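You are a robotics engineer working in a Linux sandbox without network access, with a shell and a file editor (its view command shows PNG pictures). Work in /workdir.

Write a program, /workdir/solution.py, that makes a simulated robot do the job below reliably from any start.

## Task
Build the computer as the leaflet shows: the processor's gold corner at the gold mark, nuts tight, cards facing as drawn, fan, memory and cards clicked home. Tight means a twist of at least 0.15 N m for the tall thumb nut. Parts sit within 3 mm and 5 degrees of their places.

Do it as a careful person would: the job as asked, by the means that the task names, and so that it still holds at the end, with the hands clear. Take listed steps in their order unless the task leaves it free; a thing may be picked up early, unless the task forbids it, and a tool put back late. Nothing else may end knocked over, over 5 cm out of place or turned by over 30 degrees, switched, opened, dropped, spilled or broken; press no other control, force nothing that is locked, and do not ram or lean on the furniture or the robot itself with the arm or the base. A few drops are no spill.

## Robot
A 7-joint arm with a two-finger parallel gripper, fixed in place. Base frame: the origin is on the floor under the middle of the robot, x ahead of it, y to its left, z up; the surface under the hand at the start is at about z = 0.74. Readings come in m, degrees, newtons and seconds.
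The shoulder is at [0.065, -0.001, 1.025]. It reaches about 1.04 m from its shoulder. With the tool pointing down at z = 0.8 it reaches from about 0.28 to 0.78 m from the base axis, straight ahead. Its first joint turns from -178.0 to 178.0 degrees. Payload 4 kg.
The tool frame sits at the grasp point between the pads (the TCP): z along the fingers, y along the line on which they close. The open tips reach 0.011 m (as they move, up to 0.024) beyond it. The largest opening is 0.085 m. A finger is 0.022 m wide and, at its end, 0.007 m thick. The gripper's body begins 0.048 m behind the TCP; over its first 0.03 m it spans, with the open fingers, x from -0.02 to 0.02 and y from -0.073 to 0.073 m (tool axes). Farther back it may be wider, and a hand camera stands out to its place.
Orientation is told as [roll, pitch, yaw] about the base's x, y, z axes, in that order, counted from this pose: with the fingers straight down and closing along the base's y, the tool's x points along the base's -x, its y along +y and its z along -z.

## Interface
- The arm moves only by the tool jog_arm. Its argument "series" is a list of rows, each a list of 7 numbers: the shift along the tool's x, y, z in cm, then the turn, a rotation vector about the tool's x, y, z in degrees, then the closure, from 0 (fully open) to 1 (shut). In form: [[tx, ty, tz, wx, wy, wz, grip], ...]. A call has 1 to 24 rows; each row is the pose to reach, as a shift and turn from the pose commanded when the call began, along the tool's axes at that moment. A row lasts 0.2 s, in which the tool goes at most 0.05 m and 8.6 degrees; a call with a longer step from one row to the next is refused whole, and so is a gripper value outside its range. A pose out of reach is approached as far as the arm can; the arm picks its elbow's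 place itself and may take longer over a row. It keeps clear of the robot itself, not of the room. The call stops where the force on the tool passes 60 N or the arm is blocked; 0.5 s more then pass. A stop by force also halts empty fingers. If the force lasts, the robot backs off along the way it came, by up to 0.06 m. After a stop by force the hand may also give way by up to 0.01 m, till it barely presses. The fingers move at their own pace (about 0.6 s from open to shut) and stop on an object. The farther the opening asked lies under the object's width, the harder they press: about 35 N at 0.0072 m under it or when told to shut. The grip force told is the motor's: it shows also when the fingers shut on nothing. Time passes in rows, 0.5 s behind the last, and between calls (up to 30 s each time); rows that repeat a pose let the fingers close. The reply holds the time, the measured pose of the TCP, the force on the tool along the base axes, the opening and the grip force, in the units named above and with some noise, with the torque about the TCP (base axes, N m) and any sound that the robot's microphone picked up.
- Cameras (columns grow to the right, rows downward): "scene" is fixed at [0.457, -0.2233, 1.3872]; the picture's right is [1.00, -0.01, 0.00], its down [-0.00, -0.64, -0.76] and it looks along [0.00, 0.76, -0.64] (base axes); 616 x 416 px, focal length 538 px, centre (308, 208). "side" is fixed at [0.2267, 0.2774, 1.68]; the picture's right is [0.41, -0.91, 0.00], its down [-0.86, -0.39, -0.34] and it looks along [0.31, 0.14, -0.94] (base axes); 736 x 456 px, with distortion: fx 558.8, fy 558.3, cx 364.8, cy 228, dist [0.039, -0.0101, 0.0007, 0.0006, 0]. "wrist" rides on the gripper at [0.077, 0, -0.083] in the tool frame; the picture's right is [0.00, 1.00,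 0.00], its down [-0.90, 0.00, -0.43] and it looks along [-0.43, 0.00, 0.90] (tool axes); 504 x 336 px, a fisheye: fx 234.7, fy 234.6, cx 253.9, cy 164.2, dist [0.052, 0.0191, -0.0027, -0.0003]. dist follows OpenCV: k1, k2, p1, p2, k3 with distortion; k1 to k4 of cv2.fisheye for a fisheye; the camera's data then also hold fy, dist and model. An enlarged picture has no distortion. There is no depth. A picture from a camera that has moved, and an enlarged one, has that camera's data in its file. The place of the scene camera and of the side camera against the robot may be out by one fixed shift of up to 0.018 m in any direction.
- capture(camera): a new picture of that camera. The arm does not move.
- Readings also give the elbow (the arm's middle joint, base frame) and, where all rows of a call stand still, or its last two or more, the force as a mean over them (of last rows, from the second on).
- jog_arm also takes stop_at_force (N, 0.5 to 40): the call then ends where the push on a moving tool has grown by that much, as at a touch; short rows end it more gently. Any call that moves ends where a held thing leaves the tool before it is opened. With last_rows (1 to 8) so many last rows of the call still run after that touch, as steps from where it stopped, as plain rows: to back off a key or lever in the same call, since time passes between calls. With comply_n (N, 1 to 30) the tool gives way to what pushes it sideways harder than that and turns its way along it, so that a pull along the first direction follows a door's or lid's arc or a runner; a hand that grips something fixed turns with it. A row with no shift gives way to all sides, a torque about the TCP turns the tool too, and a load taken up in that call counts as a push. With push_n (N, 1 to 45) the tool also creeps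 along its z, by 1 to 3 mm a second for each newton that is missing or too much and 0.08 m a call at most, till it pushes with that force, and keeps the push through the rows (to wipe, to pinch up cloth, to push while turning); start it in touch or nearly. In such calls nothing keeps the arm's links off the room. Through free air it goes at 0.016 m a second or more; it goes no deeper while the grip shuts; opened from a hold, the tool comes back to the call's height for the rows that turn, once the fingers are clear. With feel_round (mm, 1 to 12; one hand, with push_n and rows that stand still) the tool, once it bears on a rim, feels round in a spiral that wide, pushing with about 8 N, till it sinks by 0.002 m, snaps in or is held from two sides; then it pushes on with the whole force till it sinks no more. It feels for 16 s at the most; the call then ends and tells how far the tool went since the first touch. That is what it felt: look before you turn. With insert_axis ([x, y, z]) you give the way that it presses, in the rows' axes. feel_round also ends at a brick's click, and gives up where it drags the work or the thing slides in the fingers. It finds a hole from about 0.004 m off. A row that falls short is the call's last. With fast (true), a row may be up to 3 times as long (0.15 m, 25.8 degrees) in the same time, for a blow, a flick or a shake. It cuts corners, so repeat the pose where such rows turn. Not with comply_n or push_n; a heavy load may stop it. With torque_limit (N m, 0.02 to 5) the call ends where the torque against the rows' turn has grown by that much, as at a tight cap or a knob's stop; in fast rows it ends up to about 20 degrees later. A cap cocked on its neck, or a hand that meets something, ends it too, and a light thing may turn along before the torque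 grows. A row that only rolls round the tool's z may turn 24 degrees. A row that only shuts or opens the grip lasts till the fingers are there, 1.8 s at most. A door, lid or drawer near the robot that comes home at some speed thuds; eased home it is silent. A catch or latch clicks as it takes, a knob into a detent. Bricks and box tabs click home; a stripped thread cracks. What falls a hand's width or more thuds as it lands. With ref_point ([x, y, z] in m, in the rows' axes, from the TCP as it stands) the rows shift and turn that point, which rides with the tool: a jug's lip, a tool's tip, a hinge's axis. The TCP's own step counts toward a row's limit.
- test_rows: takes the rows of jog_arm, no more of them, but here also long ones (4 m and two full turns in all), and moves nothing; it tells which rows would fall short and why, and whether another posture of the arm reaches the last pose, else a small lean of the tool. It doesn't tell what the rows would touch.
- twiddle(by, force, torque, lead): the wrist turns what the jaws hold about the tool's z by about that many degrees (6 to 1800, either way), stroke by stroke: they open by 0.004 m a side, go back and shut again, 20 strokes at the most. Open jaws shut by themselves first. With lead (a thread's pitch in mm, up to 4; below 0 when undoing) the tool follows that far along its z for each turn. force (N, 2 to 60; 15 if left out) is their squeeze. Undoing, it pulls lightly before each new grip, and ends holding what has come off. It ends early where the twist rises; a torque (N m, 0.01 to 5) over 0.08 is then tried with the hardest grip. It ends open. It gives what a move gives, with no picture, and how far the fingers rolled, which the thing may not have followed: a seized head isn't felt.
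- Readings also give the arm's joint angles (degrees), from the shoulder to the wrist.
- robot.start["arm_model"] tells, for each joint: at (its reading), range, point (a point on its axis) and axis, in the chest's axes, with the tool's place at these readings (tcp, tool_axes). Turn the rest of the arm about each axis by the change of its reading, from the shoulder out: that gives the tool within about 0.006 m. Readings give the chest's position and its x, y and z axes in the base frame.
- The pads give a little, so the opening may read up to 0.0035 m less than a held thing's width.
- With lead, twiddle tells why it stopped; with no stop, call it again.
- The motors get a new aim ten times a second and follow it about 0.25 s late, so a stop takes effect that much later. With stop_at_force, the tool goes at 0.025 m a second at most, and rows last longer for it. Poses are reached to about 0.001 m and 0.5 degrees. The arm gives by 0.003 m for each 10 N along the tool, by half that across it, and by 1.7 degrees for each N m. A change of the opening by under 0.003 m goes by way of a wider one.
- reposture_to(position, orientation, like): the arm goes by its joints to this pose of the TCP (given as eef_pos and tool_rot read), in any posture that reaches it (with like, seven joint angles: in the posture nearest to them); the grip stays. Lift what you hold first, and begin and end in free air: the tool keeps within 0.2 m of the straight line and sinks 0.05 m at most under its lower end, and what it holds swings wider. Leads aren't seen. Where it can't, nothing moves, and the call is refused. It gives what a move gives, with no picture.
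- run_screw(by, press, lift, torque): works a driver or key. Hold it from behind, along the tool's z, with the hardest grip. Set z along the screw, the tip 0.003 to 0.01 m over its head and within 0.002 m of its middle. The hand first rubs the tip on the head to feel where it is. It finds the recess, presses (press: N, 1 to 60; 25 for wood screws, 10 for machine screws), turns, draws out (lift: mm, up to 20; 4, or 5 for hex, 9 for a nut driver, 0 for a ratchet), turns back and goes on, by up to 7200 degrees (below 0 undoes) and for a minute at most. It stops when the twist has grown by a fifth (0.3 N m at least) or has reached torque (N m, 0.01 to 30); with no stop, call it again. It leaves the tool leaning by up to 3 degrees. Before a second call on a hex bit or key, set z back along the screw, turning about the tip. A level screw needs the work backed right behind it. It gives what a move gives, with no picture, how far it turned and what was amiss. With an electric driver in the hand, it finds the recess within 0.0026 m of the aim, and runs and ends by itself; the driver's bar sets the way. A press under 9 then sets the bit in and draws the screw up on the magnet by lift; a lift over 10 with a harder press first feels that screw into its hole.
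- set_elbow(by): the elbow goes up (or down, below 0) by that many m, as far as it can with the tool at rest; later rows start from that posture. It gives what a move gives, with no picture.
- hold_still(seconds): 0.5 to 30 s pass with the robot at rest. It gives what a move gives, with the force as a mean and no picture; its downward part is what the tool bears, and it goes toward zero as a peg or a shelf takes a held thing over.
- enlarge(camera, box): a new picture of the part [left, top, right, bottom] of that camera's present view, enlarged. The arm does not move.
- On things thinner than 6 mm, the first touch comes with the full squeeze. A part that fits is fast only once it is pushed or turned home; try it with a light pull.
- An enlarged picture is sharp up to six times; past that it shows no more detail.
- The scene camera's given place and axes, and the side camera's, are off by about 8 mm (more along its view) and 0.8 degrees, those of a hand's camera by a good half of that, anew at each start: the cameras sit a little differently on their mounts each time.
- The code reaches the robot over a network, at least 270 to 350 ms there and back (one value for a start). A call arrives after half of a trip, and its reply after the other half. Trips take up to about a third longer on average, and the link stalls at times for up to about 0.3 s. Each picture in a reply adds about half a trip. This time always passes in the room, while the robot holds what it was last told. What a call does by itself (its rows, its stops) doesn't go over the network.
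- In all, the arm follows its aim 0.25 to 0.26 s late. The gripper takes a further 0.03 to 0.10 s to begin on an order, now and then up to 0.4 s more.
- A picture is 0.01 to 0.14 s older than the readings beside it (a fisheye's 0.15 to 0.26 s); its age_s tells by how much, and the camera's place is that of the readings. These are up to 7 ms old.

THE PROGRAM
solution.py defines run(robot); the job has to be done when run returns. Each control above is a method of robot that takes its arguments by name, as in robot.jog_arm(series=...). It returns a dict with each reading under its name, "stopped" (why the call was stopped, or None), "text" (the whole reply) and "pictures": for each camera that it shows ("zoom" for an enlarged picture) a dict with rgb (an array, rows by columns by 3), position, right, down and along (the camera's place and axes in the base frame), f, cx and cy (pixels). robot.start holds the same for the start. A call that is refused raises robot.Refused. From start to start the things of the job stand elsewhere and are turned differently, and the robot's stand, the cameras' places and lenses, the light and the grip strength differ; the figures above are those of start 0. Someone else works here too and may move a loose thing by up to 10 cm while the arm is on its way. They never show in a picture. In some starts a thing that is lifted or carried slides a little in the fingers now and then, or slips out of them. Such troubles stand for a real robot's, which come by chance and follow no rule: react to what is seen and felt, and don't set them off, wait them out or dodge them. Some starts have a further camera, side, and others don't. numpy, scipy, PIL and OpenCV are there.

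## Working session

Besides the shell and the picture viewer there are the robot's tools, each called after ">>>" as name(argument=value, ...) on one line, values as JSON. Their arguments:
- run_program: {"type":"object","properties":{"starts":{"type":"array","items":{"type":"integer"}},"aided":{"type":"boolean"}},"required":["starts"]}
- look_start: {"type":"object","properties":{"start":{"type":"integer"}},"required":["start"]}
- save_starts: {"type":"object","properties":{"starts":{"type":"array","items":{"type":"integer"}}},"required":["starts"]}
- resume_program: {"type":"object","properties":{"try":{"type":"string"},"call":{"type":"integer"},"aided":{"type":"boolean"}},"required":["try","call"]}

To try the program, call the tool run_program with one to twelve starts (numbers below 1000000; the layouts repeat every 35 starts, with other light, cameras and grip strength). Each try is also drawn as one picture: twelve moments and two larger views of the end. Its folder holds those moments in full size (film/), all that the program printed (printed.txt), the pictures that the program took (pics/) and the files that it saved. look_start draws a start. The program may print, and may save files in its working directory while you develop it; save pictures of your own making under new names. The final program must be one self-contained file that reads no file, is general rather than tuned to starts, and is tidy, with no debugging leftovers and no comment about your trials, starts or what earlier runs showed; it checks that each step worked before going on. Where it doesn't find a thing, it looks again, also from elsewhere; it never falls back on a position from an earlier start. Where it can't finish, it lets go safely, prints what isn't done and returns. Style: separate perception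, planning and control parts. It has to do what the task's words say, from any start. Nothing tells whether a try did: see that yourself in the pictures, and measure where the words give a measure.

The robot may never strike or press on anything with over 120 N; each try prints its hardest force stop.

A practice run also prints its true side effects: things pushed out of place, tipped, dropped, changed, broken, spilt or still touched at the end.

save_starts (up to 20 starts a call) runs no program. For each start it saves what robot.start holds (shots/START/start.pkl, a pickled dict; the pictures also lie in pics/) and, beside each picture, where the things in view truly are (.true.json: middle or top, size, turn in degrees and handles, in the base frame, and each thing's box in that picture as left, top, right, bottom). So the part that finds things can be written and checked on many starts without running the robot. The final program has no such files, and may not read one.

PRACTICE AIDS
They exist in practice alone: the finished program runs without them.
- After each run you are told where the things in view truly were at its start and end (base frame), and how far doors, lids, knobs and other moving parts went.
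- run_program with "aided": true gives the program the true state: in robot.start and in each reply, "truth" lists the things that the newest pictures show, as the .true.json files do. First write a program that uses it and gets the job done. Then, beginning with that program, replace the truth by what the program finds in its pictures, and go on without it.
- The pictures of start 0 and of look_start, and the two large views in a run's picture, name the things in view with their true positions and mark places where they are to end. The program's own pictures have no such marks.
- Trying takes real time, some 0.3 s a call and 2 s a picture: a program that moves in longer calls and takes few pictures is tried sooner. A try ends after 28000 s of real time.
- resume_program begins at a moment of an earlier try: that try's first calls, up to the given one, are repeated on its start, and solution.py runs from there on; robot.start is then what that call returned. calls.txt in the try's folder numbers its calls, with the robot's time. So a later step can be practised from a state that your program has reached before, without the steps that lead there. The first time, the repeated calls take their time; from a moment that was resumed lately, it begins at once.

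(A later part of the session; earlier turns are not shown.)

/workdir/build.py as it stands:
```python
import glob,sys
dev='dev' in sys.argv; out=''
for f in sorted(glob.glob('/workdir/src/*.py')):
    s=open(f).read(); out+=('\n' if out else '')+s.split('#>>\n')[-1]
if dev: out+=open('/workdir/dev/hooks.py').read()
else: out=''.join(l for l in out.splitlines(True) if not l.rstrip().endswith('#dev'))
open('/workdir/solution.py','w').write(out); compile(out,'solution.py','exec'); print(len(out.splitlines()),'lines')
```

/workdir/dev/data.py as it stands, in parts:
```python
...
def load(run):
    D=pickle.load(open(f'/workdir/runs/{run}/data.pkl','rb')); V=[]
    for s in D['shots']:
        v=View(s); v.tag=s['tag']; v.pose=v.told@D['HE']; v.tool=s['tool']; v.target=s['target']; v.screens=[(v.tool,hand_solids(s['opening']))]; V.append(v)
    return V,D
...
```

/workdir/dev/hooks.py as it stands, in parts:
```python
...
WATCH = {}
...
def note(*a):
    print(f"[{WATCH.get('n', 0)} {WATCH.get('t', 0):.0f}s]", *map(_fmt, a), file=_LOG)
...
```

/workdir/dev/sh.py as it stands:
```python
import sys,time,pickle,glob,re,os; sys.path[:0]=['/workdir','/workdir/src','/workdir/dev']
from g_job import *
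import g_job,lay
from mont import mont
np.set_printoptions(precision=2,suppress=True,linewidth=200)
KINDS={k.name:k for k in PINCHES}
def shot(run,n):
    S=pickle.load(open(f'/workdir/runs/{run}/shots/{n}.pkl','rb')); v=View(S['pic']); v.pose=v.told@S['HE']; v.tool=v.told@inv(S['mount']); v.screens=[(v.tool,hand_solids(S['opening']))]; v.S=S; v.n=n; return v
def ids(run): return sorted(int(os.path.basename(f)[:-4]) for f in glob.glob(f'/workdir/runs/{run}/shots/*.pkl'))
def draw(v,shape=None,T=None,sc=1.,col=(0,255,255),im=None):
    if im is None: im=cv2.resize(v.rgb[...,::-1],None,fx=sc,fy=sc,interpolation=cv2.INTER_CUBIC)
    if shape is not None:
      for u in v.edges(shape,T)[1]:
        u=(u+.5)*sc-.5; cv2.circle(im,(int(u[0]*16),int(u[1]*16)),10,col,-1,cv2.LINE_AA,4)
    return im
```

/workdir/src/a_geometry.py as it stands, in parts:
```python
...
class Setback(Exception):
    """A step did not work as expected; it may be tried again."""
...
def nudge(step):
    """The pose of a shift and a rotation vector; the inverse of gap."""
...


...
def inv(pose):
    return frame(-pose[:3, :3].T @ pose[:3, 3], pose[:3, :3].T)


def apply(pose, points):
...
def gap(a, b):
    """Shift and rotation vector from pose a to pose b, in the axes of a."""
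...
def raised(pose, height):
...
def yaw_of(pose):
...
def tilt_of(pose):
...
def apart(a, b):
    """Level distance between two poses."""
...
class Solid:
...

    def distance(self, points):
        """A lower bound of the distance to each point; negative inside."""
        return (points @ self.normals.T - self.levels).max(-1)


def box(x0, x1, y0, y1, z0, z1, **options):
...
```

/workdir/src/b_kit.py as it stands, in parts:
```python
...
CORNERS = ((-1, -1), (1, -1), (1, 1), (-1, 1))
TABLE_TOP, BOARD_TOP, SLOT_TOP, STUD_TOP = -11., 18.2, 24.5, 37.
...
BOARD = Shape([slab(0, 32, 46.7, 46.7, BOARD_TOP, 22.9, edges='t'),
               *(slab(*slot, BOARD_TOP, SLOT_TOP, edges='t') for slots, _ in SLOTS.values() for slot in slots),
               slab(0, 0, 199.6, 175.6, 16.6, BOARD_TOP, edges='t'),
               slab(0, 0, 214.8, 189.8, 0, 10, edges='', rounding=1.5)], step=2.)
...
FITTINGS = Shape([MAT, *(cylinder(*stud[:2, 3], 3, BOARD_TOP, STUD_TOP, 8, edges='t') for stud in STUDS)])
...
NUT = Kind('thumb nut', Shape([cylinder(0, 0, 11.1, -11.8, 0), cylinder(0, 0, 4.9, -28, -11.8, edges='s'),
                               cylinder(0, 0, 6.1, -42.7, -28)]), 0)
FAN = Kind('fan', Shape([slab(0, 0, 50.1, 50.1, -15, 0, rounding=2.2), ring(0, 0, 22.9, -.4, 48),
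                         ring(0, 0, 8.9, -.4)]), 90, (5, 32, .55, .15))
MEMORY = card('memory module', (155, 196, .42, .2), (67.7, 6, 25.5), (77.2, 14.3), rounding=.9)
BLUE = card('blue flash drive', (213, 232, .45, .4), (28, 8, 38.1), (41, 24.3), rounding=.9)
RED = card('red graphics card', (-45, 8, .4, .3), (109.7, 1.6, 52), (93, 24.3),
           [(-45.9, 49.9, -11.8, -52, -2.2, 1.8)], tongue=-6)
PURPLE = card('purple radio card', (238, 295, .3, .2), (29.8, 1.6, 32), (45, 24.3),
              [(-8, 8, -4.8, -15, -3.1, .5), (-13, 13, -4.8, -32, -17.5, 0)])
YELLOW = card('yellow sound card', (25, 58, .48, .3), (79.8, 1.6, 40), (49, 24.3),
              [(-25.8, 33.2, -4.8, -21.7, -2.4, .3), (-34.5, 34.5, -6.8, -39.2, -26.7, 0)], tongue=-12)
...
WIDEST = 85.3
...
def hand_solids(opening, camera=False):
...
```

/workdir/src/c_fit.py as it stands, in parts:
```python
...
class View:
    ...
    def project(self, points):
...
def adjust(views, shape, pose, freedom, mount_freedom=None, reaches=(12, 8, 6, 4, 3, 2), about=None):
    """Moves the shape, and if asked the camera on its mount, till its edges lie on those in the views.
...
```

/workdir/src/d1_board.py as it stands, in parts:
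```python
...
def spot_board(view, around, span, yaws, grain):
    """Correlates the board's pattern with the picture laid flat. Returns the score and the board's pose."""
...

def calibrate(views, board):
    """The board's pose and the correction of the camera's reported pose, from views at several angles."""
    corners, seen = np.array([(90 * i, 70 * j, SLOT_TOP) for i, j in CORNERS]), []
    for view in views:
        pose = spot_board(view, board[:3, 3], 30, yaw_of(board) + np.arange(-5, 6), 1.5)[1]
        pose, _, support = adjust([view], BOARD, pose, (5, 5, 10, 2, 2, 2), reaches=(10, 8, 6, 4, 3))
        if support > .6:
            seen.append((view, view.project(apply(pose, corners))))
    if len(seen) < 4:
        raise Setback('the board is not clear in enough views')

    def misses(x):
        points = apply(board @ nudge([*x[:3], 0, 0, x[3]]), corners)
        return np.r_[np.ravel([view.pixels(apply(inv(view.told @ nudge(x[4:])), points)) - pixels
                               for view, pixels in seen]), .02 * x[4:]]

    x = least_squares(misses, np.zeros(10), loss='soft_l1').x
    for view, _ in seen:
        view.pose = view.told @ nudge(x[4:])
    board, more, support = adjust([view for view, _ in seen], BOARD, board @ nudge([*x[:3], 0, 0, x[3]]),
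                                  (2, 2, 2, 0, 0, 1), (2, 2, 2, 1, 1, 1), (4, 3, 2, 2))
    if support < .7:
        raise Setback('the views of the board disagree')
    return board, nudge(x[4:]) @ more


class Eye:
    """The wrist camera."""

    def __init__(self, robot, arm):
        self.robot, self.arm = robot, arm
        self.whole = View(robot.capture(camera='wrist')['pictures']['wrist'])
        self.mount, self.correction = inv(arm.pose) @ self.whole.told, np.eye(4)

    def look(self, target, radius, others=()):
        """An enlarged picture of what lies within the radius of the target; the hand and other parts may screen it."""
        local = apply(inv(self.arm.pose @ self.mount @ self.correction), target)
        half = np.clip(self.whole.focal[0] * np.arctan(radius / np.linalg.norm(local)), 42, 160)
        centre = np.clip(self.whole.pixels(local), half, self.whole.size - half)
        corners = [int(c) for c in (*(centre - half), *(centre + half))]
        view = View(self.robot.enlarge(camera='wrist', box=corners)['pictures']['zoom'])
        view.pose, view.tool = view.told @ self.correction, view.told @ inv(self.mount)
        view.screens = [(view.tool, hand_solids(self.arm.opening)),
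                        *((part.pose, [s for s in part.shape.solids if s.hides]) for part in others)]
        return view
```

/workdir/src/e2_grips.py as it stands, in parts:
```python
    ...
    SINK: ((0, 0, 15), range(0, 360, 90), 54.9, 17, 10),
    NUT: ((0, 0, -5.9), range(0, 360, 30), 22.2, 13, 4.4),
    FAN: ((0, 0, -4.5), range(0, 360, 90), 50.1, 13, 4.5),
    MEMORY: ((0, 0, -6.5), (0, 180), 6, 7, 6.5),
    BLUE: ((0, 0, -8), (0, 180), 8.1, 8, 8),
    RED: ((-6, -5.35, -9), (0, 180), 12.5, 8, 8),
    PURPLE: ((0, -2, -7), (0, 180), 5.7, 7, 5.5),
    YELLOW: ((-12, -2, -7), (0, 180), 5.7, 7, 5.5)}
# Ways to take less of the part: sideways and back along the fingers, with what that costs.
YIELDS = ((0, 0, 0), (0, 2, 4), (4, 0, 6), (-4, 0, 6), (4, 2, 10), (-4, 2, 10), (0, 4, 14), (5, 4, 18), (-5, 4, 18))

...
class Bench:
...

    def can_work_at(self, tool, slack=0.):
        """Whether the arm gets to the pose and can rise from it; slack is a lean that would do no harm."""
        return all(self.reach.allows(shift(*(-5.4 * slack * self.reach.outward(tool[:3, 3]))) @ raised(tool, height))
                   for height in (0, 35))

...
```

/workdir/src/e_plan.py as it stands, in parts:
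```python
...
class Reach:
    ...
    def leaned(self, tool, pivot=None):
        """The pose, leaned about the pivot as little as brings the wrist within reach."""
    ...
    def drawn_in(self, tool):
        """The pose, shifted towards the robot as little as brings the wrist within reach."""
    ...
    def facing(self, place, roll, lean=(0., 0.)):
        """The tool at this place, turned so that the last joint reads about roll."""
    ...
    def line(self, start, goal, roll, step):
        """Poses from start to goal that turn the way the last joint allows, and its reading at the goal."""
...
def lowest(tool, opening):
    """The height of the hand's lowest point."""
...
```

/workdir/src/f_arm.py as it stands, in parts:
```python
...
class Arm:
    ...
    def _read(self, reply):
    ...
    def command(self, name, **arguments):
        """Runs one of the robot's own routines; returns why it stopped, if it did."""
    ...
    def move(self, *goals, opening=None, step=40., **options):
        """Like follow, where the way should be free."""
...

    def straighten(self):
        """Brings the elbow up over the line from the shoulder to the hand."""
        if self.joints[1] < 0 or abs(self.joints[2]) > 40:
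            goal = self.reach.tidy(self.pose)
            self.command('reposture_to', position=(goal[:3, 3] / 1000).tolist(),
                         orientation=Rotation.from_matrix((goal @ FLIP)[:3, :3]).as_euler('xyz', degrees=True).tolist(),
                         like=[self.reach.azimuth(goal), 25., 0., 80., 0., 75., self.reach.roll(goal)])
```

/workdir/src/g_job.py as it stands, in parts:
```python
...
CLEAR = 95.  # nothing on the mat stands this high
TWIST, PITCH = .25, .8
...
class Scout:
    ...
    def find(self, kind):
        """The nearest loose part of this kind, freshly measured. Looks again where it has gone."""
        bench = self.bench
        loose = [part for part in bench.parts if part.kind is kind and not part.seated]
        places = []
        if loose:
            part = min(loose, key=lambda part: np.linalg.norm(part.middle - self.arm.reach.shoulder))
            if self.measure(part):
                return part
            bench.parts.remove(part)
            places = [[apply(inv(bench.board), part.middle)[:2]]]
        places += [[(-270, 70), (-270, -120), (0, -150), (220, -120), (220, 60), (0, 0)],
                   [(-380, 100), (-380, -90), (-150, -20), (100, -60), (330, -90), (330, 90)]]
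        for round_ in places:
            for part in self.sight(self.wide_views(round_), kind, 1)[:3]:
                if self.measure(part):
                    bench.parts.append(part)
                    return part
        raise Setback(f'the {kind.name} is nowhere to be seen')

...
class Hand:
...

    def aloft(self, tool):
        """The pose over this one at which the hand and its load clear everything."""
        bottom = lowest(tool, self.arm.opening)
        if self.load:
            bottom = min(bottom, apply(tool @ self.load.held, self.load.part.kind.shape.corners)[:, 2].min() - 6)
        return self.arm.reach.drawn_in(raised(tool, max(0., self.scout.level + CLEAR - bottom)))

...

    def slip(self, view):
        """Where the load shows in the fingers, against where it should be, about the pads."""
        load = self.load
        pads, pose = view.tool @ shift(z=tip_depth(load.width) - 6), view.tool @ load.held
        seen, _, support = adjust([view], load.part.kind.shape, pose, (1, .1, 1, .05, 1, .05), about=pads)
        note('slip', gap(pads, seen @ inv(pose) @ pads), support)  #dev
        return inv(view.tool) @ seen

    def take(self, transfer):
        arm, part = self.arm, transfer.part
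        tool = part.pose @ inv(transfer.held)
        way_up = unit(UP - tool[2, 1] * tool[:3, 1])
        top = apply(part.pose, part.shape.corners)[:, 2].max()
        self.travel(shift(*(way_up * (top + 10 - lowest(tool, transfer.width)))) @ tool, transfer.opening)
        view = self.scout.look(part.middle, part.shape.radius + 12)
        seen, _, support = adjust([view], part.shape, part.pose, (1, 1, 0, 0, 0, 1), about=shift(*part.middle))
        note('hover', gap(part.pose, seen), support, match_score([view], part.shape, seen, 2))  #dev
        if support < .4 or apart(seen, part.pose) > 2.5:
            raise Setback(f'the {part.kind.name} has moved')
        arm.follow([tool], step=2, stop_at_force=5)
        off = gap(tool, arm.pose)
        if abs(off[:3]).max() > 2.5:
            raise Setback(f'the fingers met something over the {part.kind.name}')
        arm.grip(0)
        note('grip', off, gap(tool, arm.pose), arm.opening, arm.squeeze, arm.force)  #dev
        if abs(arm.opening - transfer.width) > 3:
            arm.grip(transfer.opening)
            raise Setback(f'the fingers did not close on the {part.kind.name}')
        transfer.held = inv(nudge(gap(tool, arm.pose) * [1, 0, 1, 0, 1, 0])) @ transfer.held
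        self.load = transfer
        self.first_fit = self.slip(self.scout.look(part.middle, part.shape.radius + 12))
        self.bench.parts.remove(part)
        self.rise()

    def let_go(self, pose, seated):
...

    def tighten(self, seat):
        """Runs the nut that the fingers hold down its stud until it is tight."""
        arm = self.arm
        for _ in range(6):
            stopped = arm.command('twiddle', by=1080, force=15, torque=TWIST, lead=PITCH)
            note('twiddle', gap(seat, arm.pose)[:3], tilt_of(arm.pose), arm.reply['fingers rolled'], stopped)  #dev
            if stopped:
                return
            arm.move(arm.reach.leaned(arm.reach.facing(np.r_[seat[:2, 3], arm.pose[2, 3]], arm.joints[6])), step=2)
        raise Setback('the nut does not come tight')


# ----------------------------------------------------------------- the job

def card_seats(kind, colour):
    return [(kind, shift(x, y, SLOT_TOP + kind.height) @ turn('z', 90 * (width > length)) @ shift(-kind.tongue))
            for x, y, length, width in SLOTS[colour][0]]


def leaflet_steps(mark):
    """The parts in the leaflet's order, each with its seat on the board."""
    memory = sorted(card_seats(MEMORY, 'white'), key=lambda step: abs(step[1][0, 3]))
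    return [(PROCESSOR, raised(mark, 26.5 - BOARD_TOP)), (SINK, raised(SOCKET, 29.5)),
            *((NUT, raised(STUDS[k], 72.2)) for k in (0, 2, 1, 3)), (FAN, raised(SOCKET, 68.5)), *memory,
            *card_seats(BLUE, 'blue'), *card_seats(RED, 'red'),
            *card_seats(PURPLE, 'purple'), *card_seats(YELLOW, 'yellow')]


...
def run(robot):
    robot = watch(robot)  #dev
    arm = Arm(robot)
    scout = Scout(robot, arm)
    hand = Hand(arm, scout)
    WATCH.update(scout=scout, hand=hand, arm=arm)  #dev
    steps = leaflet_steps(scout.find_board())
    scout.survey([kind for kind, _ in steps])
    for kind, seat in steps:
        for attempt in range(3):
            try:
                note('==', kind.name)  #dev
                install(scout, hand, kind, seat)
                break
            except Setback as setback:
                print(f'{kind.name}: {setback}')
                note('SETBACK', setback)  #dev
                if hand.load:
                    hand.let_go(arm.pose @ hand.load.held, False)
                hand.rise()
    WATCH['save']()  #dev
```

View /workdir/v/a.png

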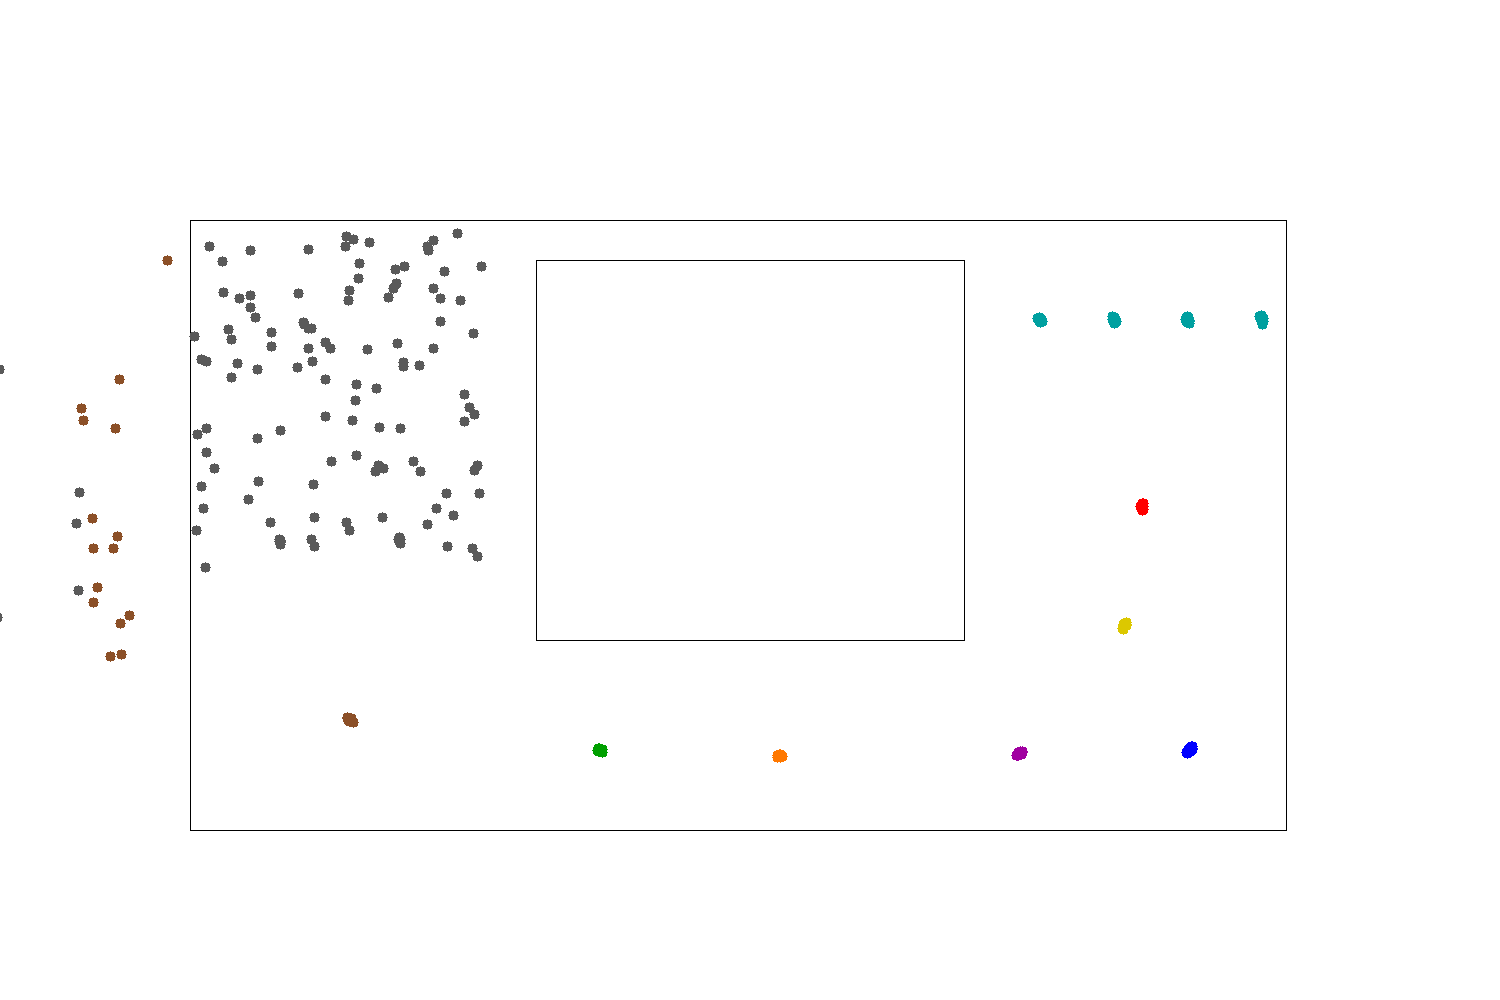

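```bash
cd /workdir && cp -r src /workdir/dev/src_019 && python - <<'EOF'
import re
def sub(f,a,b):
    s=open(f).read(); assert s.count(a)==1,(f,a,s.count(a)); open(f,'w').write(s.replace(a,b))
s=open('src/d1_board.py').read()
i,j=s.index('def calibrate'),s.index('class Eye')
s=s[:i]+'''def calibrate(views, board):
    """The board's pose and the correction of the camera's reported pose, from views at several angles."""
    corners = np.array([(90 * i, 70 * j, SLOT_TOP) for i, j in CORNERS])
    guesses = [spot_board(view, board[:3, 3], 30, yaw_of(board) + np.arange(-5, 6), 1.5)[1] for view in views]

    def misses(x):
        points = apply(board @ nudge([*x[:3], 0, 0, x[3]]), corners)
        return np.r_[np.ravel([view.pixels(apply(inv(view.told @ nudge(x[4:])), points)) - pixels
                               for view, pixels in seen]), .02 * x[4:]]

    for _ in range(3):
        seen = []
        for view, guess in zip(views, guesses):
            pose, _, support = max((adjust([view], BOARD, raised(guess, height), (5, 5, 10, 2, 2, 2))
                                    for height in (-8, -4, 0, 4, 8)), key=lambda fit: fit[2])
            if support > .6:
                seen.append((view, view.project(apply(pose, corners))))
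        if len(seen) < 4:
            raise Setback('the board is not clear in enough views')
        x = least_squares(misses, np.zeros(10), loss='soft_l1').x
        for view in views:
            view.pose = view.told @ nudge(x[4:])
        board, more, support = adjust(views, BOARD, board @ nudge([*x[:3], 0, 0, x[3]]),
                                      (2, 2, 2, 0, 0, 1), (2, 2, 2, 1, 1, 1), (4, 3, 2, 2))
        guesses = [board] * len(views)
    note('calibrated', gap(np.eye(4), board), gap(np.eye(4), nudge(x[4:]) @ more), support)  #dev
    if support < .8:
        raise Setback('the views of the board disagree')
    return board, nudge(x[4:]) @ more


'''+s[j:]
open('src/d1_board.py','w').write(s)

sub('src/e2_grips.py','''    NUT: ((0, 0, -5.9), range(0, 360, 30), 22.2, 13, 4.4),
    FAN: ((0, 0, -4.5), range(0, 360, 90), 50.1, 13, 4.5),
    MEMORY: ((0, 0, -6.5), (0, 180), 6, 7, 6.5),
    BLUE: ((0, 0, -8), (0, 180), 8.1, 8, 8),
    RED: ((-6, -5.35, -9), (0, 180), 12.5, 8, 8),
    PURPLE: ((0, -2, -7), (0, 180), 5.7, 7, 5.5),
    YELLOW: ((-12, -2, -7), (0, 180), 5.7, 7, 5.5)}''','''    NUT: ((0, 0, -5.9), range(0, 360, 30), 22.2, 13, 7),
    FAN: ((0, 0, -5.5), range(0, 360, 90), 50.1, 13, 5.5),
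    MEMORY: ((0, 0, -10), (0, 180), 6, 7, 10),
    BLUE: ((0, 0, -13), (0, 180), 8.1, 8, 13),
    RED: ((-6, -5.35, -15), (0, 180), 12.5, 8, 15),
    PURPLE: ((0, -2, -12), (0, 180), 5.7, 7, 12),
    YELLOW: ((-12, -2, -12), (0, 180), 5.7, 7, 11)}''')
sub('src/e2_grips.py','''(0, 4, 14), (5, 4, 18), (-5, 4, 18))''','''(0, 4, 14), (5, 4, 18), (-5, 4, 18), (0, 6.5, 25), (5, 6.5, 28), (-5, 6.5, 28))''')
sub('src/e2_grips.py','''    def can_work_at(''','''    def headroom(self, tools, opening, load):
        """How high the tool has to be for the hand and its load to pass over everything at these poses."""
        cell, corner = 4, np.array([-600, -400])
        relief = np.full((200, 300), TABLE_TOP, 'f4')
        for pose, shape in ((self.board, BOARD), (self.board, FITTINGS), *((p.pose, p.shape) for p in self.parts)):
            for solid in shape.solids:
                points, layer = apply(inv(self.board) @ pose, solid.corners), np.full_like(relief, TABLE_TOP)
                hull = cv2.convexHull(((points[:, :2] - corner) / cell).round().astype('i4'))
                relief = np.maximum(relief, cv2.fillConvexPoly(layer, hull, points[:, 2].max()))
        relief = cv2.dilate(relief, np.ones((7, 7)))
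        cloud = np.concatenate([*(solid.lattice(12) for solid in hand_solids(opening, camera=True)),
                                *(apply(load.held, solid.lattice(12)) for solid in load.part.kind.shape.solids)])
        heights = []
        for tool in tools:
            points = apply(inv(self.board) @ tool, cloud)
            column, row = np.clip((points[:, :2] - corner) / cell, 0, (299, 199)).round().astype(int).T
            heights.append(tool[2, 3] + (np.maximum(relief[row, column] + 12, 50) - points[:, 2]).max())
        return max(heights)

    def can_work_at(''')
sub('src/a_geometry.py','''    def distance(self''','''    def lattice(self, step):
        """Points that fill the solid's bounding box."""
        axes = [np.linspace(low, high, int((high - low) / step) + 2)
                for low, high in zip(self.corners.min(0), self.corners.max(0))]
        return np.stack(np.meshgrid(*axes), -1).reshape(-1, 3)

    def distance(self''')
sub('src/f_arm.py','''    def straighten(''','''    def spin(self, angle, opening, feed=0., **options):
        """Sets the fingers, then rolls the tool about its own axis while it advances by the feed."""
        self.closure = 1 - opening / WIDEST
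        shares = np.r_[0, np.linspace(0, 1, int(abs(angle) / 23.5) + 2)[1:], 1]
        rows = [[0., 0., share * feed / 10, 0., 0., share * angle, self.closure] for share in shares.tolist()]
        self._read(self.robot.jog_arm(series=rows, **options))
        self.aim = self.pose if self.reply['stopped'] else self.aim @ nudge([0, 0, feed, 0, 0, angle])
        return self.reply['stopped']

    def straighten(''')
s=open('src/g_job.py').read()
i,j=s.index('    def aloft'),s.index('    def slip')
s=s[:i]+'''    def lift(self, height):
        """Rises straight up to this height of the tool, gently at first."""
        arm = self.arm
        rise = height - arm.aim[2, 3]
        if rise > 1:
            arm.move(raised(arm.aim, min(20, rise)), step=4)
        if rise > 21:
            arm.move(arm.reach.drawn_in(raised(arm.aim, height - arm.aim[2, 3])), step=20)

    def clear_height(self, tool):
        """The height at which the empty hand, turned like this, is over everything."""
        return tool[2, 3] + self.scout.level + CLEAR - lowest(tool, self.arm.opening)

    def rise(self):
        self.lift(self.clear_height(self.arm.aim))

    def travel(self, tool, opening=None):
        """Comes down to the pose from above. A load is carried low."""
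        arm = self.arm
        if self.load:
            way, _ = arm.reach.line(arm.aim, tool, arm.joints[6], 10)
            height = self.bench.headroom([arm.aim, *way], arm.opening, self.load)
            self.lift(height)
        else:
            height = self.clear_height(tool)
            self.rise()
        arm.move(arm.reach.drawn_in(raised(tool, max(0., height - tool[2, 3]))), opening=opening, step=25 if self.load else 40)
        arm.move(arm.reach.leaned(tool), step=5, stop_at_force=8)

'''+s[j:]
s=s.replace('''        self.bench.parts.remove(part)
        self.rise()
''','''        self.bench.parts.remove(part)
''')
i,j=s.index('    def tighten'),s.index('# ----------------------------------------------------------------- the job')
s=s[:i]+'''    def tighten(self, seat):
        """Runs the nut that the fingers hold down its stud until it is tight."""
        arm, width = self.arm, self.load.width
        for _ in range(11):
            stroke = arm.joints[6] + 145
            stopped = arm.spin(stroke, width - 4, PITCH * stroke / 360, torque_limit=.1)
            note('stroke', stroke, gap(seat, arm.pose @ self.load.held)[:3], arm.joints[6], arm.force, arm.reply['ft_torque'], arm.opening, arm.squeeze)  #dev
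            if stopped:
                break
            arm.spin(arm.joints[6] - 145, width + 7)
        for _ in range(3):
            stopped = arm.command('twiddle', by=720, force=15, torque=TWIST, lead=PITCH)
            note('twiddle', gap(seat, arm.pose @ self.load.held)[:3], tilt_of(arm.pose), arm.reply['fingers rolled'], stopped)  #dev
            if stopped:
                return
            arm.move(arm.reach.leaned(arm.reach.facing(np.r_[seat[:2, 3], arm.pose[2, 3]], arm.joints[6])), step=2)
        raise Setback('the nut does not come tight')


'''+s[j:]
s=s.replace("key=lambda part: np.linalg.norm(part.middle - self.arm.reach.shoulder))","key=lambda part: apart(part.pose, bench.board))")
s=s.replace("key=lambda step: abs(step[1][0, 3]))","key=lambda step: (step[1][0, 3] > 0, abs(step[1][0, 3])))")
s=s.replace("""*card_seats(BLUE, 'blue'), *card_seats(RED, 'red'),
            *card_seats(PURPLE, 'purple'), *card_seats(YELLOW, 'yellow')]""","""*card_seats(RED, 'red'), *card_seats(BLUE, 'blue'),
            *card_seats(YELLOW, 'yellow'), *card_seats(PURPLE, 'purple')]""")
s=s.replace("    for kind, seat in steps:\n","    steps = steps[:WATCH.get('steps')]  #dev\n    for kind, seat in steps:\n")
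open('src/g_job.py','w').write(s)
EOF
cat >> dev/hooks.py <<'EOF'
WATCH['steps'] = 4
EOF
cat >> dev/sh.py <<'EOF'
import d1_board,d2_parts,e2_grips
def _note(*a): print(*a)
for _m in (g_job,d1_board,d2_parts,e2_grips): _m.note=_note
EOF
cd dev; cat t14.py; time python t14.py 0 3 11 27 33 | cut -c1-330; python - <<'EOF'
from sh import *
for run in ('019_start4','019_start1','019_start12','019_start18'):
    I=ids(run); V=[shot(run,n) for n in I[:7]]; t=time.time(); calibrate(V,V[1].S['board']); print(time.time()-t)
EOF
```

```text
from data import *
from e2_grips import *
K={'processor':PROCESSOR,'heat sink':SINK,'tall thumb nut':NUT,'orange fan':FAN,'memory module':MEMORY,'blue flash drive':BLUE,'red graphics card':RED,'purple radio card':PURPLE,'yellow sound card':YELLOW}
def slot(c,k,i=0): 
    x,y,a,b=SLOTS[c][0][i]; return shift(x,y,SLOT_TOP+k.height)@turn('z',90*(b>a))@shift(-k.tongue)
SEATS={PROCESSOR:[SOCKET@shift(z=26.5)],SINK:[SOCKET@shift(z=29.5)],NUT:[s@shift(z=72.2) for s in STUDS],FAN:[SOCKET@shift(z=68.5)],MEMORY:[slot('white',MEMORY,i) for i in (0,2,1,3)],BLUE:[slot('blue',BLUE)],RED:[slot('red',RED)],PURPLE:[slot('purple',PURPLE)],YELLOW:[slot('yellow',YELLOW)]}
for n in map(int,sys.argv[1:]):
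    st=pickle.load(open(f'/workdir/shots/{n}/start.pkl','rb')); R=Reach(st); TT=lay.things(n); b=[t for t in TT if t['name']=='main board'][0]
    B=shift(*(1000*np.array(b['centre'][:2])),751)@turn('z',b['yaw']); W=Bench(R,B); rng=np.random.default_rng(n)
    for t in TT:
        if t['name'] in K:
            k=K[t['name']]; T=shift(*(1000*np.array(t['centre'])))@turn('z',t['yaw']+90*(k is MEMORY))@turn('x',t['tilt'] if k is NUT else 0)@shift(*-k.shape.middle)
            if k.in_holder: T[2,3]=751+6.5+k.height
            W.parts.append(Part(k,T,k.in_holder or k.shape))
    out=[]; t0=time.time(); spots=[apply(B,[x,y,0]) for x,y in((-200,-135),(-160,-100),(-140,-150))]
    def say(tr,tag):
        a=tr.part.pose@inv(tr.held); g=tr.goal@inv(tr.held); out.append(f"{tag}{tr.part.kind.name[:3]} {180-tilt_of(a):.0f}>{180-tilt_of(g):.0f}" if max(180-tilt_of(a),180-tilt_of(g))>1 else '.')
    for k,seats in SEATS.items():
        for s in seats:
            p=min((p for p in W.parts if p.kind is k and not p.seated),key=lambda p:np.linalg.norm(p.middle-R.shoulder))
            for _ in range(4):
                tr=W.to_seat(p,B@s)
                if tr: say(tr,''); break
                tr=W.to_spot(p,spots)
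                if not tr: out.append('FAIL '+k.name); break
                say(tr,'re-'); p.pose=tr.goal
                if tilt_of(p.pose)>45: p.pose=shift(*p.middle[:2],751+9)@turn('z',yaw_of(p.pose))@turn('x',81)@shift(*-k.shape.middle)
            else: out.append('LOOP')
            p.pose,p.shape,p.seated=B@s,k.shape,True
    print(n,f'{time.time()-t0:.0f}s',' '.join(out),flush=True)
0 4s . hea 15>15 . . . re-thu 10>10 . . . mem 5>5 mem 5>5 mem 10>10 . . . .
3 6s . . . re-thu 40>40 . . . . . . . . . . . .
11 5s . . . . re-thu 35>35 re-thu 21>60 . . . . . . . . . . .
27 4s . . . re-thu 5>5 . re-thu 5>5 . re-thu 10>10 . . . mem 5>5 mem 5>5 mem 5>5 . . . .
33 4s . . . . re-thu 10>10 . re-thu 10>10 . . . . mem 5>5 mem 5>5 . . . .
calibrated [449.35 442.43 751.39   0.    -0.   -45.07] [ 0.6   2.86 -8.97  0.01 -0.05  0.51] 0.9528182393920203
8.938838005065918
calibrated [484.07 335.94 750.96   0.     0.   -45.  ] [ 2.84 -7.16 -0.91  0.49  0.29 -0.48] 0.9719215686274509
8.899348735809326
calibrated [449.12 371.51 750.91  -0.     0.   -45.05] [-4.31 -1.73 -3.94 -0.16  0.32  0.05] 0.9880201765447667
7.793084621429443
calibrated [343.36 406.19 751.05  -0.    -0.   -45.02] [-2.28 -0.44 -1.46  0.36  0.29  0.  ] 0.9572553430821147
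6.921924829483032
real	0m24.449s
user	0m22.760s
sys	0m0.236s
```

```bash
cd /workdir && tail -5 dev/hooks.py && grep -n "def spin\|def headroom\|def lattice\|def lift\|def tighten\|steps\[" src/*.py && python build.py dev
```

```text
                return r
            return call
    WATCH['save'] = lambda: print('time', WATCH['t'], 'calls', WATCH['n'], 'cpu', round(_tm.process_time()))
    return W()
WATCH['steps'] = 4
src/a_geometry.py:113:    def lattice(self, step):
src/e2_grips.py:53:    def headroom(self, tools, opening, load):
src/f_arm.py:77:    def spin(self, angle, opening, feed=0., **options):
src/g_job.py:139:    def lift(self, height):
src/g_job.py:258:    def tighten(self, seat):
src/g_job.py:326:    steps = steps[:WATCH.get('steps')]  #dev
1363 lines
```

>>> run_program(starts=[0,3,11,27,33,26], aided=true)

```text
start 0: the program ran to its end; ended at 484 s after 174 calls; force stops 0; side effects: none; picture: runs/020_start0/film.png
truly, at the start (base frame, m): main board middle [0.517, 0.429, 0.769], turned -45.0 degrees; processor middle [0.358, 0.377, 0.764], turned -41.0 degrees; heat sink middle [0.378, 0.702, 0.765], turned -157.0 degrees; tall thumb nut middle [0.376, 0.566, 0.772], turned 18.0 degrees; tall thumb nut middle [0.362, 0.522, 0.772], turned -45.0 degrees; tall thumb nut middle [0.446, 0.644, 0.772], turned 76.0 degrees; tall thumb nut middle [0.43, 0.576, 0.772], turned 142.0 degrees; orange fan middle [0.419, 0.311, 0.758], turned -40.0 degrees; memory module middle [0.666, 0.371, 0.767], turned -45.0 degrees; memory module middle [0.692, 0.345, 0.767], turned -45.0 degrees; memory module middle [0.718, 0.319, 0.767], turned -45.0 degrees; memory module middle [0.744, 0.293, 0.767], turned -45.0 degrees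; red graphics card middle [0.635, 0.269, 0.78], turned -45.0 degrees; blue flash drive middle [0.566, 0.167, 0.773], turned -45.0 degrees; yellow sound card middle [0.586, 0.234, 0.774], turned -45.0 degrees; purple radio card middle [0.504, 0.226, 0.77], turned -45.0 degrees
truly, at the end (base frame, m): main board middle [0.517, 0.429, 0.769], turned -45.0 degrees; processor middle [0.54, 0.451, 0.774], turned -45.0 degrees; heat sink middle [0.54, 0.451, 0.793], turned 135.0 degrees; tall thumb nut middle [0.376, 0.566, 0.772], turned 18.0 degrees; tall thumb nut middle [0.603, 0.479, 0.771], turned 170.0 degrees; tall thumb nut middle [0.446, 0.644, 0.772], turned 76.0 degrees; tall thumb nut middle [0.489, 0.452, 0.802], turned 94.0 degrees; orange fan middle [0.419, 0.311, 0.758], turned -40.0 degrees; memory module middle [0.666, 0.372, 0.767], turned -45.0 degrees; memory module middle [0.692, 0.345, 0.767], turned -45.0 degrees; memory module middle [0.718, 0.319, 0.767], turned -45.0 degrees; memory module middle [0.744, 0.293, 0.767], turned -45.0 degrees; red graphics card middle [0.635, 0.27, 0.78], turned -45.0 degrees; blue flash drive middle [0.566, 0.167, 0.773], turned -45.0 degrees; yellow sound card middle [0.586, 0.234, 0.774], turned -45.0 degrees; purple radio card middle [0.504, 0.226, 0.77], turned -45.0 degrees
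time 483.6 calls 174 cpu 17

start 3: the program ran to its end; ended at 494 s after 186 calls; force stops 0; side effects: none; picture: runs/020_start3/film.png
truly, at the start (base frame, m): main board middle [0.419, 0.395, 0.769], turned -46.0 degrees; processor middle [0.26, 0.344, 0.764], turned -42.0 degrees; heat sink middle [0.183, 0.443, 0.766], turned -49.0 degrees; tall thumb nut middle [0.097, 0.608, 0.749], turned 35.0 degrees; tall thumb nut middle [0.253, 0.515, 0.772], turned -61.0 degrees; tall thumb nut middle [0.238, 0.598, 0.772], turned -125.0 degrees; tall thumb nut middle [0.299, 0.583, 0.772], turned -35.0 degrees; orange fan middle [0.32, 0.277, 0.758], turned -41.0 degrees; memory module middle [0.567, 0.337, 0.767], turned -46.0 degrees; memory module middle [0.593, 0.311, 0.767], turned -46.0 degrees; memory module middle [0.619, 0.284, 0.767], turned -46.0 degrees; memory module middle [0.645, 0.258, 0.767], turned -46.0 degrees; red graphics card middle [0.536, 0.235, 0.78], turned -46.0 degrees; blue flash drive middle [0.466, 0.133, 0.773], turned -46.0 degrees; yellow sound card middle [0.487, 0.2, 0.774], turned -46.0 degrees; purple radio card middle [0.405, 0.192, 0.77], turned -46.0 degrees
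truly, at the end (base frame, m): main board middle [0.419, 0.396, 0.769], turned -46.0 degrees; processor middle [0.442, 0.418, 0.774], turned -46.0 degrees; heat sink middle [0.442, 0.419, 0.793], turned -46.0 degrees; tall thumb nut middle [0.097, 0.608, 0.749], turned 35.0 degrees; tall thumb nut middle [0.391, 0.419, 0.802], turned -103.0 degrees; tall thumb nut middle [0.238, 0.599, 0.772], turned -125.0 degrees; tall thumb nut middle [0.493, 0.418, 0.802], turned -77.0 degrees; orange fan middle [0.32, 0.278, 0.758], turned -41.0 degrees; memory module middle [0.567, 0.337, 0.767], turned -46.0 degrees; memory module middle [0.593, 0.311, 0.767], turned -46.0 degrees; memory module middle [0.619, 0.285, 0.767], turned -46.0 degrees; memory module middle [0.645, 0.258, 0.767], turned -46.0 degrees; red graphics card middle [0.536, 0.236, 0.78], turned -46.0 degrees; blue flash drive middle [0.466, 0.133, 0.773], turned -46.0 degrees; yellow sound card middle [0.487, 0.2, 0.774], turned -46.0 degrees; purple radio card middle [0.405, 0.193, 0.77], turned -46.0 degrees
processor: the fingers did not close on the processor
time 493.7 calls 186 cpu 35

start 11: the program ran to its end; ended at 461 s after 173 calls; force stops 0; side effects: none; picture: runs/020_start11/film.png
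truly, at the start (base frame, m): main board middle [0.52, 0.301, 0.769], turned -45.0 degrees; processor middle [0.361, 0.247, 0.764], turned -41.0 degrees; heat sink middle [0.283, 0.346, 0.766], turned -48.0 degrees; tall thumb nut middle [0.268, 0.523, 0.761], turned 16.0 degrees; tall thumb nut middle [0.396, 0.41, 0.772], turned 78.0 degrees; tall thumb nut middle [0.361, 0.474, 0.772], turned -45.0 degrees; tall thumb nut middle [0.431, 0.496, 0.772], turned 104.0 degrees; orange fan middle [0.422, 0.182, 0.758], turned -40.0 degrees; memory module middle [0.668, 0.244, 0.767], turned -45.0 degrees; memory module middle [0.694, 0.218, 0.767], turned -45.0 degrees; memory module middle [0.721, 0.192, 0.767], turned -45.0 degrees; memory module middle [0.747, 0.165, 0.767], turned -45.0 degrees; red graphics card middle [0.638, 0.142, 0.78], turned -45.0 degrees; blue flash drive middle [0.569, 0.039, 0.773], turned -45.0 degrees; yellow sound card middle [0.59, 0.106, 0.774], turned -45.0 degrees; purple radio card middle [0.508, 0.098, 0.77], turned -45.0 degrees
truly, at the end (base frame, m): main board middle [0.52, 0.301, 0.769], turned -45.0 degrees; processor middle [0.543, 0.324, 0.774], turned -45.0 degrees; heat sink middle [0.543, 0.324, 0.793], turned -45.0 degrees; tall thumb nut middle [0.268, 0.523, 0.761], turned 16.0 degrees; tall thumb nut middle [0.492, 0.324, 0.802], turned 32.0 degrees; tall thumb nut middle [0.361, 0.474, 0.772], turned -45.0 degrees; tall thumb nut middle [0.593, 0.324, 0.802], turned 63.0 degrees; orange fan middle [0.422, 0.182, 0.758], turned -40.0 degrees; memory module middle [0.668, 0.244, 0.767], turned -45.0 degrees; memory module middle [0.694, 0.218, 0.767], turned -45.0 degrees; memory module middle [0.721, 0.192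, 0.767], turned -45.0 degrees; memory module middle [0.747, 0.166, 0.767], turned -45.0 degrees; red graphics card middle [0.638, 0.142, 0.78], turned -45.0 degrees; blue flash drive middle [0.569, 0.039, 0.773], turned -45.0 degrees; yellow sound card middle [0.59, 0.106, 0.774], turned -45.0 degrees; purple radio card middle [0.508, 0.098, 0.77], turned -45.0 degrees
time 460.0 calls 173 cpu 19

start 27: the program ran to its end; ended at 511 s after 189 calls; force stops 0; side effects: none; picture: runs/020_start27/film.png
truly, at the start (base frame, m): main board middle [0.484, 0.477, 0.769], turned -45.0 degrees; processor middle [0.325, 0.424, 0.764], turned -41.0 degrees; heat sink middle [0.247, 0.523, 0.766], turned -48.0 degrees; tall thumb nut middle [0.294, 0.678, 0.772], turned -45.0 degrees; tall thumb nut middle [0.329, 0.569, 0.772], turned -45.0 degrees; tall thumb nut middle [0.356, 0.699, 0.772], turned 36.0 degrees; tall thumb nut middle [0.408, 0.625, 0.772], turned 29.0 degrees; orange fan middle [0.387, 0.359, 0.758], turned -40.0 degrees; memory module middle [0.633, 0.421, 0.767], turned -45.0 degrees; memory module middle [0.659, 0.395, 0.767], turned -45.0 degrees; memory module middle [0.685, 0.369, 0.767], turned -45.0 degrees; memory module middle [0.711, 0.343, 0.767], turned -45.0 degrees; red graphics card middle [0.603, 0.319, 0.78], turned -45.0 degrees; blue flash drive middle [0.534, 0.216, 0.773], turned -45.0 degrees; yellow sound card middle [0.554, 0.283, 0.774], turned -45.0 degrees; purple radio card middle [0.472, 0.275, 0.77], turned -45.0 degrees
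truly, at the end (base frame, m): main board middle [0.483, 0.477, 0.769], turned -45.0 degrees; processor middle [0.339, 0.414, 0.762], turned -45.0 degrees; heat sink middle [0.506, 0.501, 0.793], turned -45.0 degrees; tall thumb nut middle [0.294, 0.677, 0.772], turned -45.0 degrees; tall thumb nut middle [0.455, 0.5, 0.802], turned -86.0 degrees; tall thumb nut middle [0.356, 0.699, 0.772], turned 36.0 degrees; tall thumb nut middle [0.557, 0.5, 0.802], turned -13.0 degrees; orange fan middle [0.386, 0.359, 0.758], turned -40.0 degrees; memory module middle [0.632, 0.421, 0.767], turned -45.0 degrees; memory module middle [0.659, 0.395, 0.767], turned -45.0 degrees; memory module middle [0.685, 0.369, 0.767], turned -45.0 degrees; memory module middle [0.711, 0.342, 0.767], turned -45.0 degrees; red graphics card middle [0.602, 0.319, 0.78], turned -45.0 degrees; blue flash drive middle [0.533, 0.216, 0.773], turned -45.0 degrees; yellow sound card middle [0.554, 0.283, 0.774], turned -45.0 degrees; purple radio card middle [0.472, 0.274, 0.77], turned -45.0 degrees
processor: the fingers did not close on the processor
processor: there is no way to take the processor
processor: there is no way to take the processor
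time 510.1 calls 189 cpu 20

start 33: the program ran to its end; ended at 583 s after 203 calls; force stops 0; side effects: none; picture: runs/020_start33/film.png
truly, at the start (base frame, m): main board middle [0.481, 0.473, 0.769], turned -46.0 degrees; processor middle [0.321, 0.422, 0.764], turned -42.0 degrees; heat sink middle [0.205, 0.66, 0.761], turned -149.0 degrees; tall thumb nut middle [0.285, 0.61, 0.772], turned -46.0 degrees; tall thumb nut middle [0.313, 0.589, 0.772], turned -141.0 degrees; tall thumb nut middle [0.324, 0.699, 0.772], turned -61.0 degrees; tall thumb nut middle [0.41, 0.656, 0.772], turned -65.0 degrees; orange fan middle [0.382, 0.356, 0.758], turned -41.0 degrees; memory module middle [0.629, 0.415, 0.767], turned -46.0 degrees; memory module middle [0.654, 0.388, 0.767], turned -46.0 degrees; memory module middle [0.68, 0.362, 0.767], turned -46.0 degrees; memory module middle [0.706, 0.335, 0.767], turned -46.0 degrees; red graphics card middle [0.597, 0.313, 0.78], turned -46.0 degrees; blue flash drive middle [0.527, 0.211, 0.773], turned -46.0 degrees; yellow sound card middle [0.548, 0.278, 0.774], turned -46.0 degrees; purple radio card middle [0.466, 0.27, 0.77], turned -46.0 degrees
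truly, at the end (base frame, m): main board middle [0.481, 0.473, 0.769], turned -46.0 degrees; processor middle [0.504, 0.496, 0.774], turned -46.0 degrees; heat sink middle [0.504, 0.496, 0.793], turned 134.0 degrees; tall thumb nut middle [0.285, 0.61, 0.772], turned -46.0 degrees; tall thumb nut middle [0.555, 0.495, 0.802], turned 115.0 degrees; tall thumb nut middle [0.324, 0.699, 0.772], turned -61.0 degrees; tall thumb nut middle [0.454, 0.497, 0.802], turned -106.0 degrees; orange fan middle [0.382, 0.356, 0.758], turned -41.0 degrees; memory module middle [0.629, 0.415, 0.767], turned -46.0 degrees; memory module middle [0.655, 0.388, 0.767], turned -46.0 degrees; memory module middle [0.681, 0.362, 0.767], turned -46.0 degrees; memory module middle [0.706, 0.335, 0.767], turned -46.0 degrees; red graphics card middle [0.598, 0.313, 0.78], turned -46.0 degrees; blue flash drive middle [0.527, 0.211, 0.773], turned -46.0 degrees; yellow sound card middle [0.549, 0.278, 0.774], turned -46.0 degrees; purple radio card middle [0.466, 0.271, 0.77], turned -46.0 degrees
processor: the fingers did not close on the processor
time 582.5 calls 203 cpu 19

start 26: the program ran to its end; ended at 460 s after 175 calls; force stops 0; side effects: none; picture: runs/020_start26/film.png
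truly, at the start (base frame, m): main board middle [0.444, 0.352, 0.769], turned -46.0 degrees; processor middle [0.284, 0.303, 0.764], turned -42.0 degrees; heat sink middle [0.208, 0.404, 0.766], turned -49.0 degrees; tall thumb nut middle [0.28, 0.497, 0.772], turned 61.0 degrees; tall thumb nut middle [0.323, 0.446, 0.772], turned -46.0 degrees; tall thumb nut middle [0.212, 0.65, 0.749], turned 2.0 degrees; tall thumb nut middle [0.36, 0.516, 0.772], turned -10.0 degrees; orange fan middle [0.344, 0.236, 0.758], turned -41.0 degrees; memory module middle [0.591, 0.292, 0.767], turned -46.0 degrees; memory module middle [0.617, 0.266, 0.767], turned -46.0 degrees; memory module middle [0.642, 0.239, 0.767], turned -46.0 degrees; memory module middle [0.668, 0.212, 0.767], turned -46.0 degrees; red graphics card middle [0.559, 0.191, 0.78], turned -46.0 degrees; blue flash drive middle [0.487, 0.09, 0.773], turned -46.0 degrees; yellow sound card middle [0.509, 0.156, 0.774], turned -46.0 degrees; purple radio card middle [0.427, 0.15, 0.77], turned -46.0 degrees
truly, at the end (base frame, m): main board middle [0.444, 0.353, 0.769], turned -46.0 degrees; processor middle [0.467, 0.375, 0.774], turned -46.0 degrees; heat sink middle [0.467, 0.375, 0.793], turned -46.0 degrees; tall thumb nut middle [0.28, 0.498, 0.772], turned 61.0 degrees; tall thumb nut middle [0.416, 0.376, 0.802], turned -88.0 degrees; tall thumb nut middle [0.212, 0.65, 0.749], turned 2.0 degrees; tall thumb nut middle [0.518, 0.374, 0.802], turned -56.0 degrees; orange fan middle [0.344, 0.236, 0.758], turned -41.0 degrees; memory module middle [0.591, 0.293, 0.767], turned -46.0 degrees; memory module middle [0.617, 0.266, 0.767], turned -46.0 degrees; memory module middle [0.642, 0.239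, 0.767], turned -46.0 degrees; memory module middle [0.668, 0.212, 0.767], turned -46.0 degrees; red graphics card middle [0.559, 0.191, 0.78], turned -46.0 degrees; blue flash drive middle [0.487, 0.09, 0.773], turned -46.0 degrees; yellow sound card middle [0.509, 0.157, 0.774], turned -46.0 degrees; purple radio card middle [0.427, 0.15, 0.77], turned -46.0 degrees
time 458.8 calls 175 cpu 19
```

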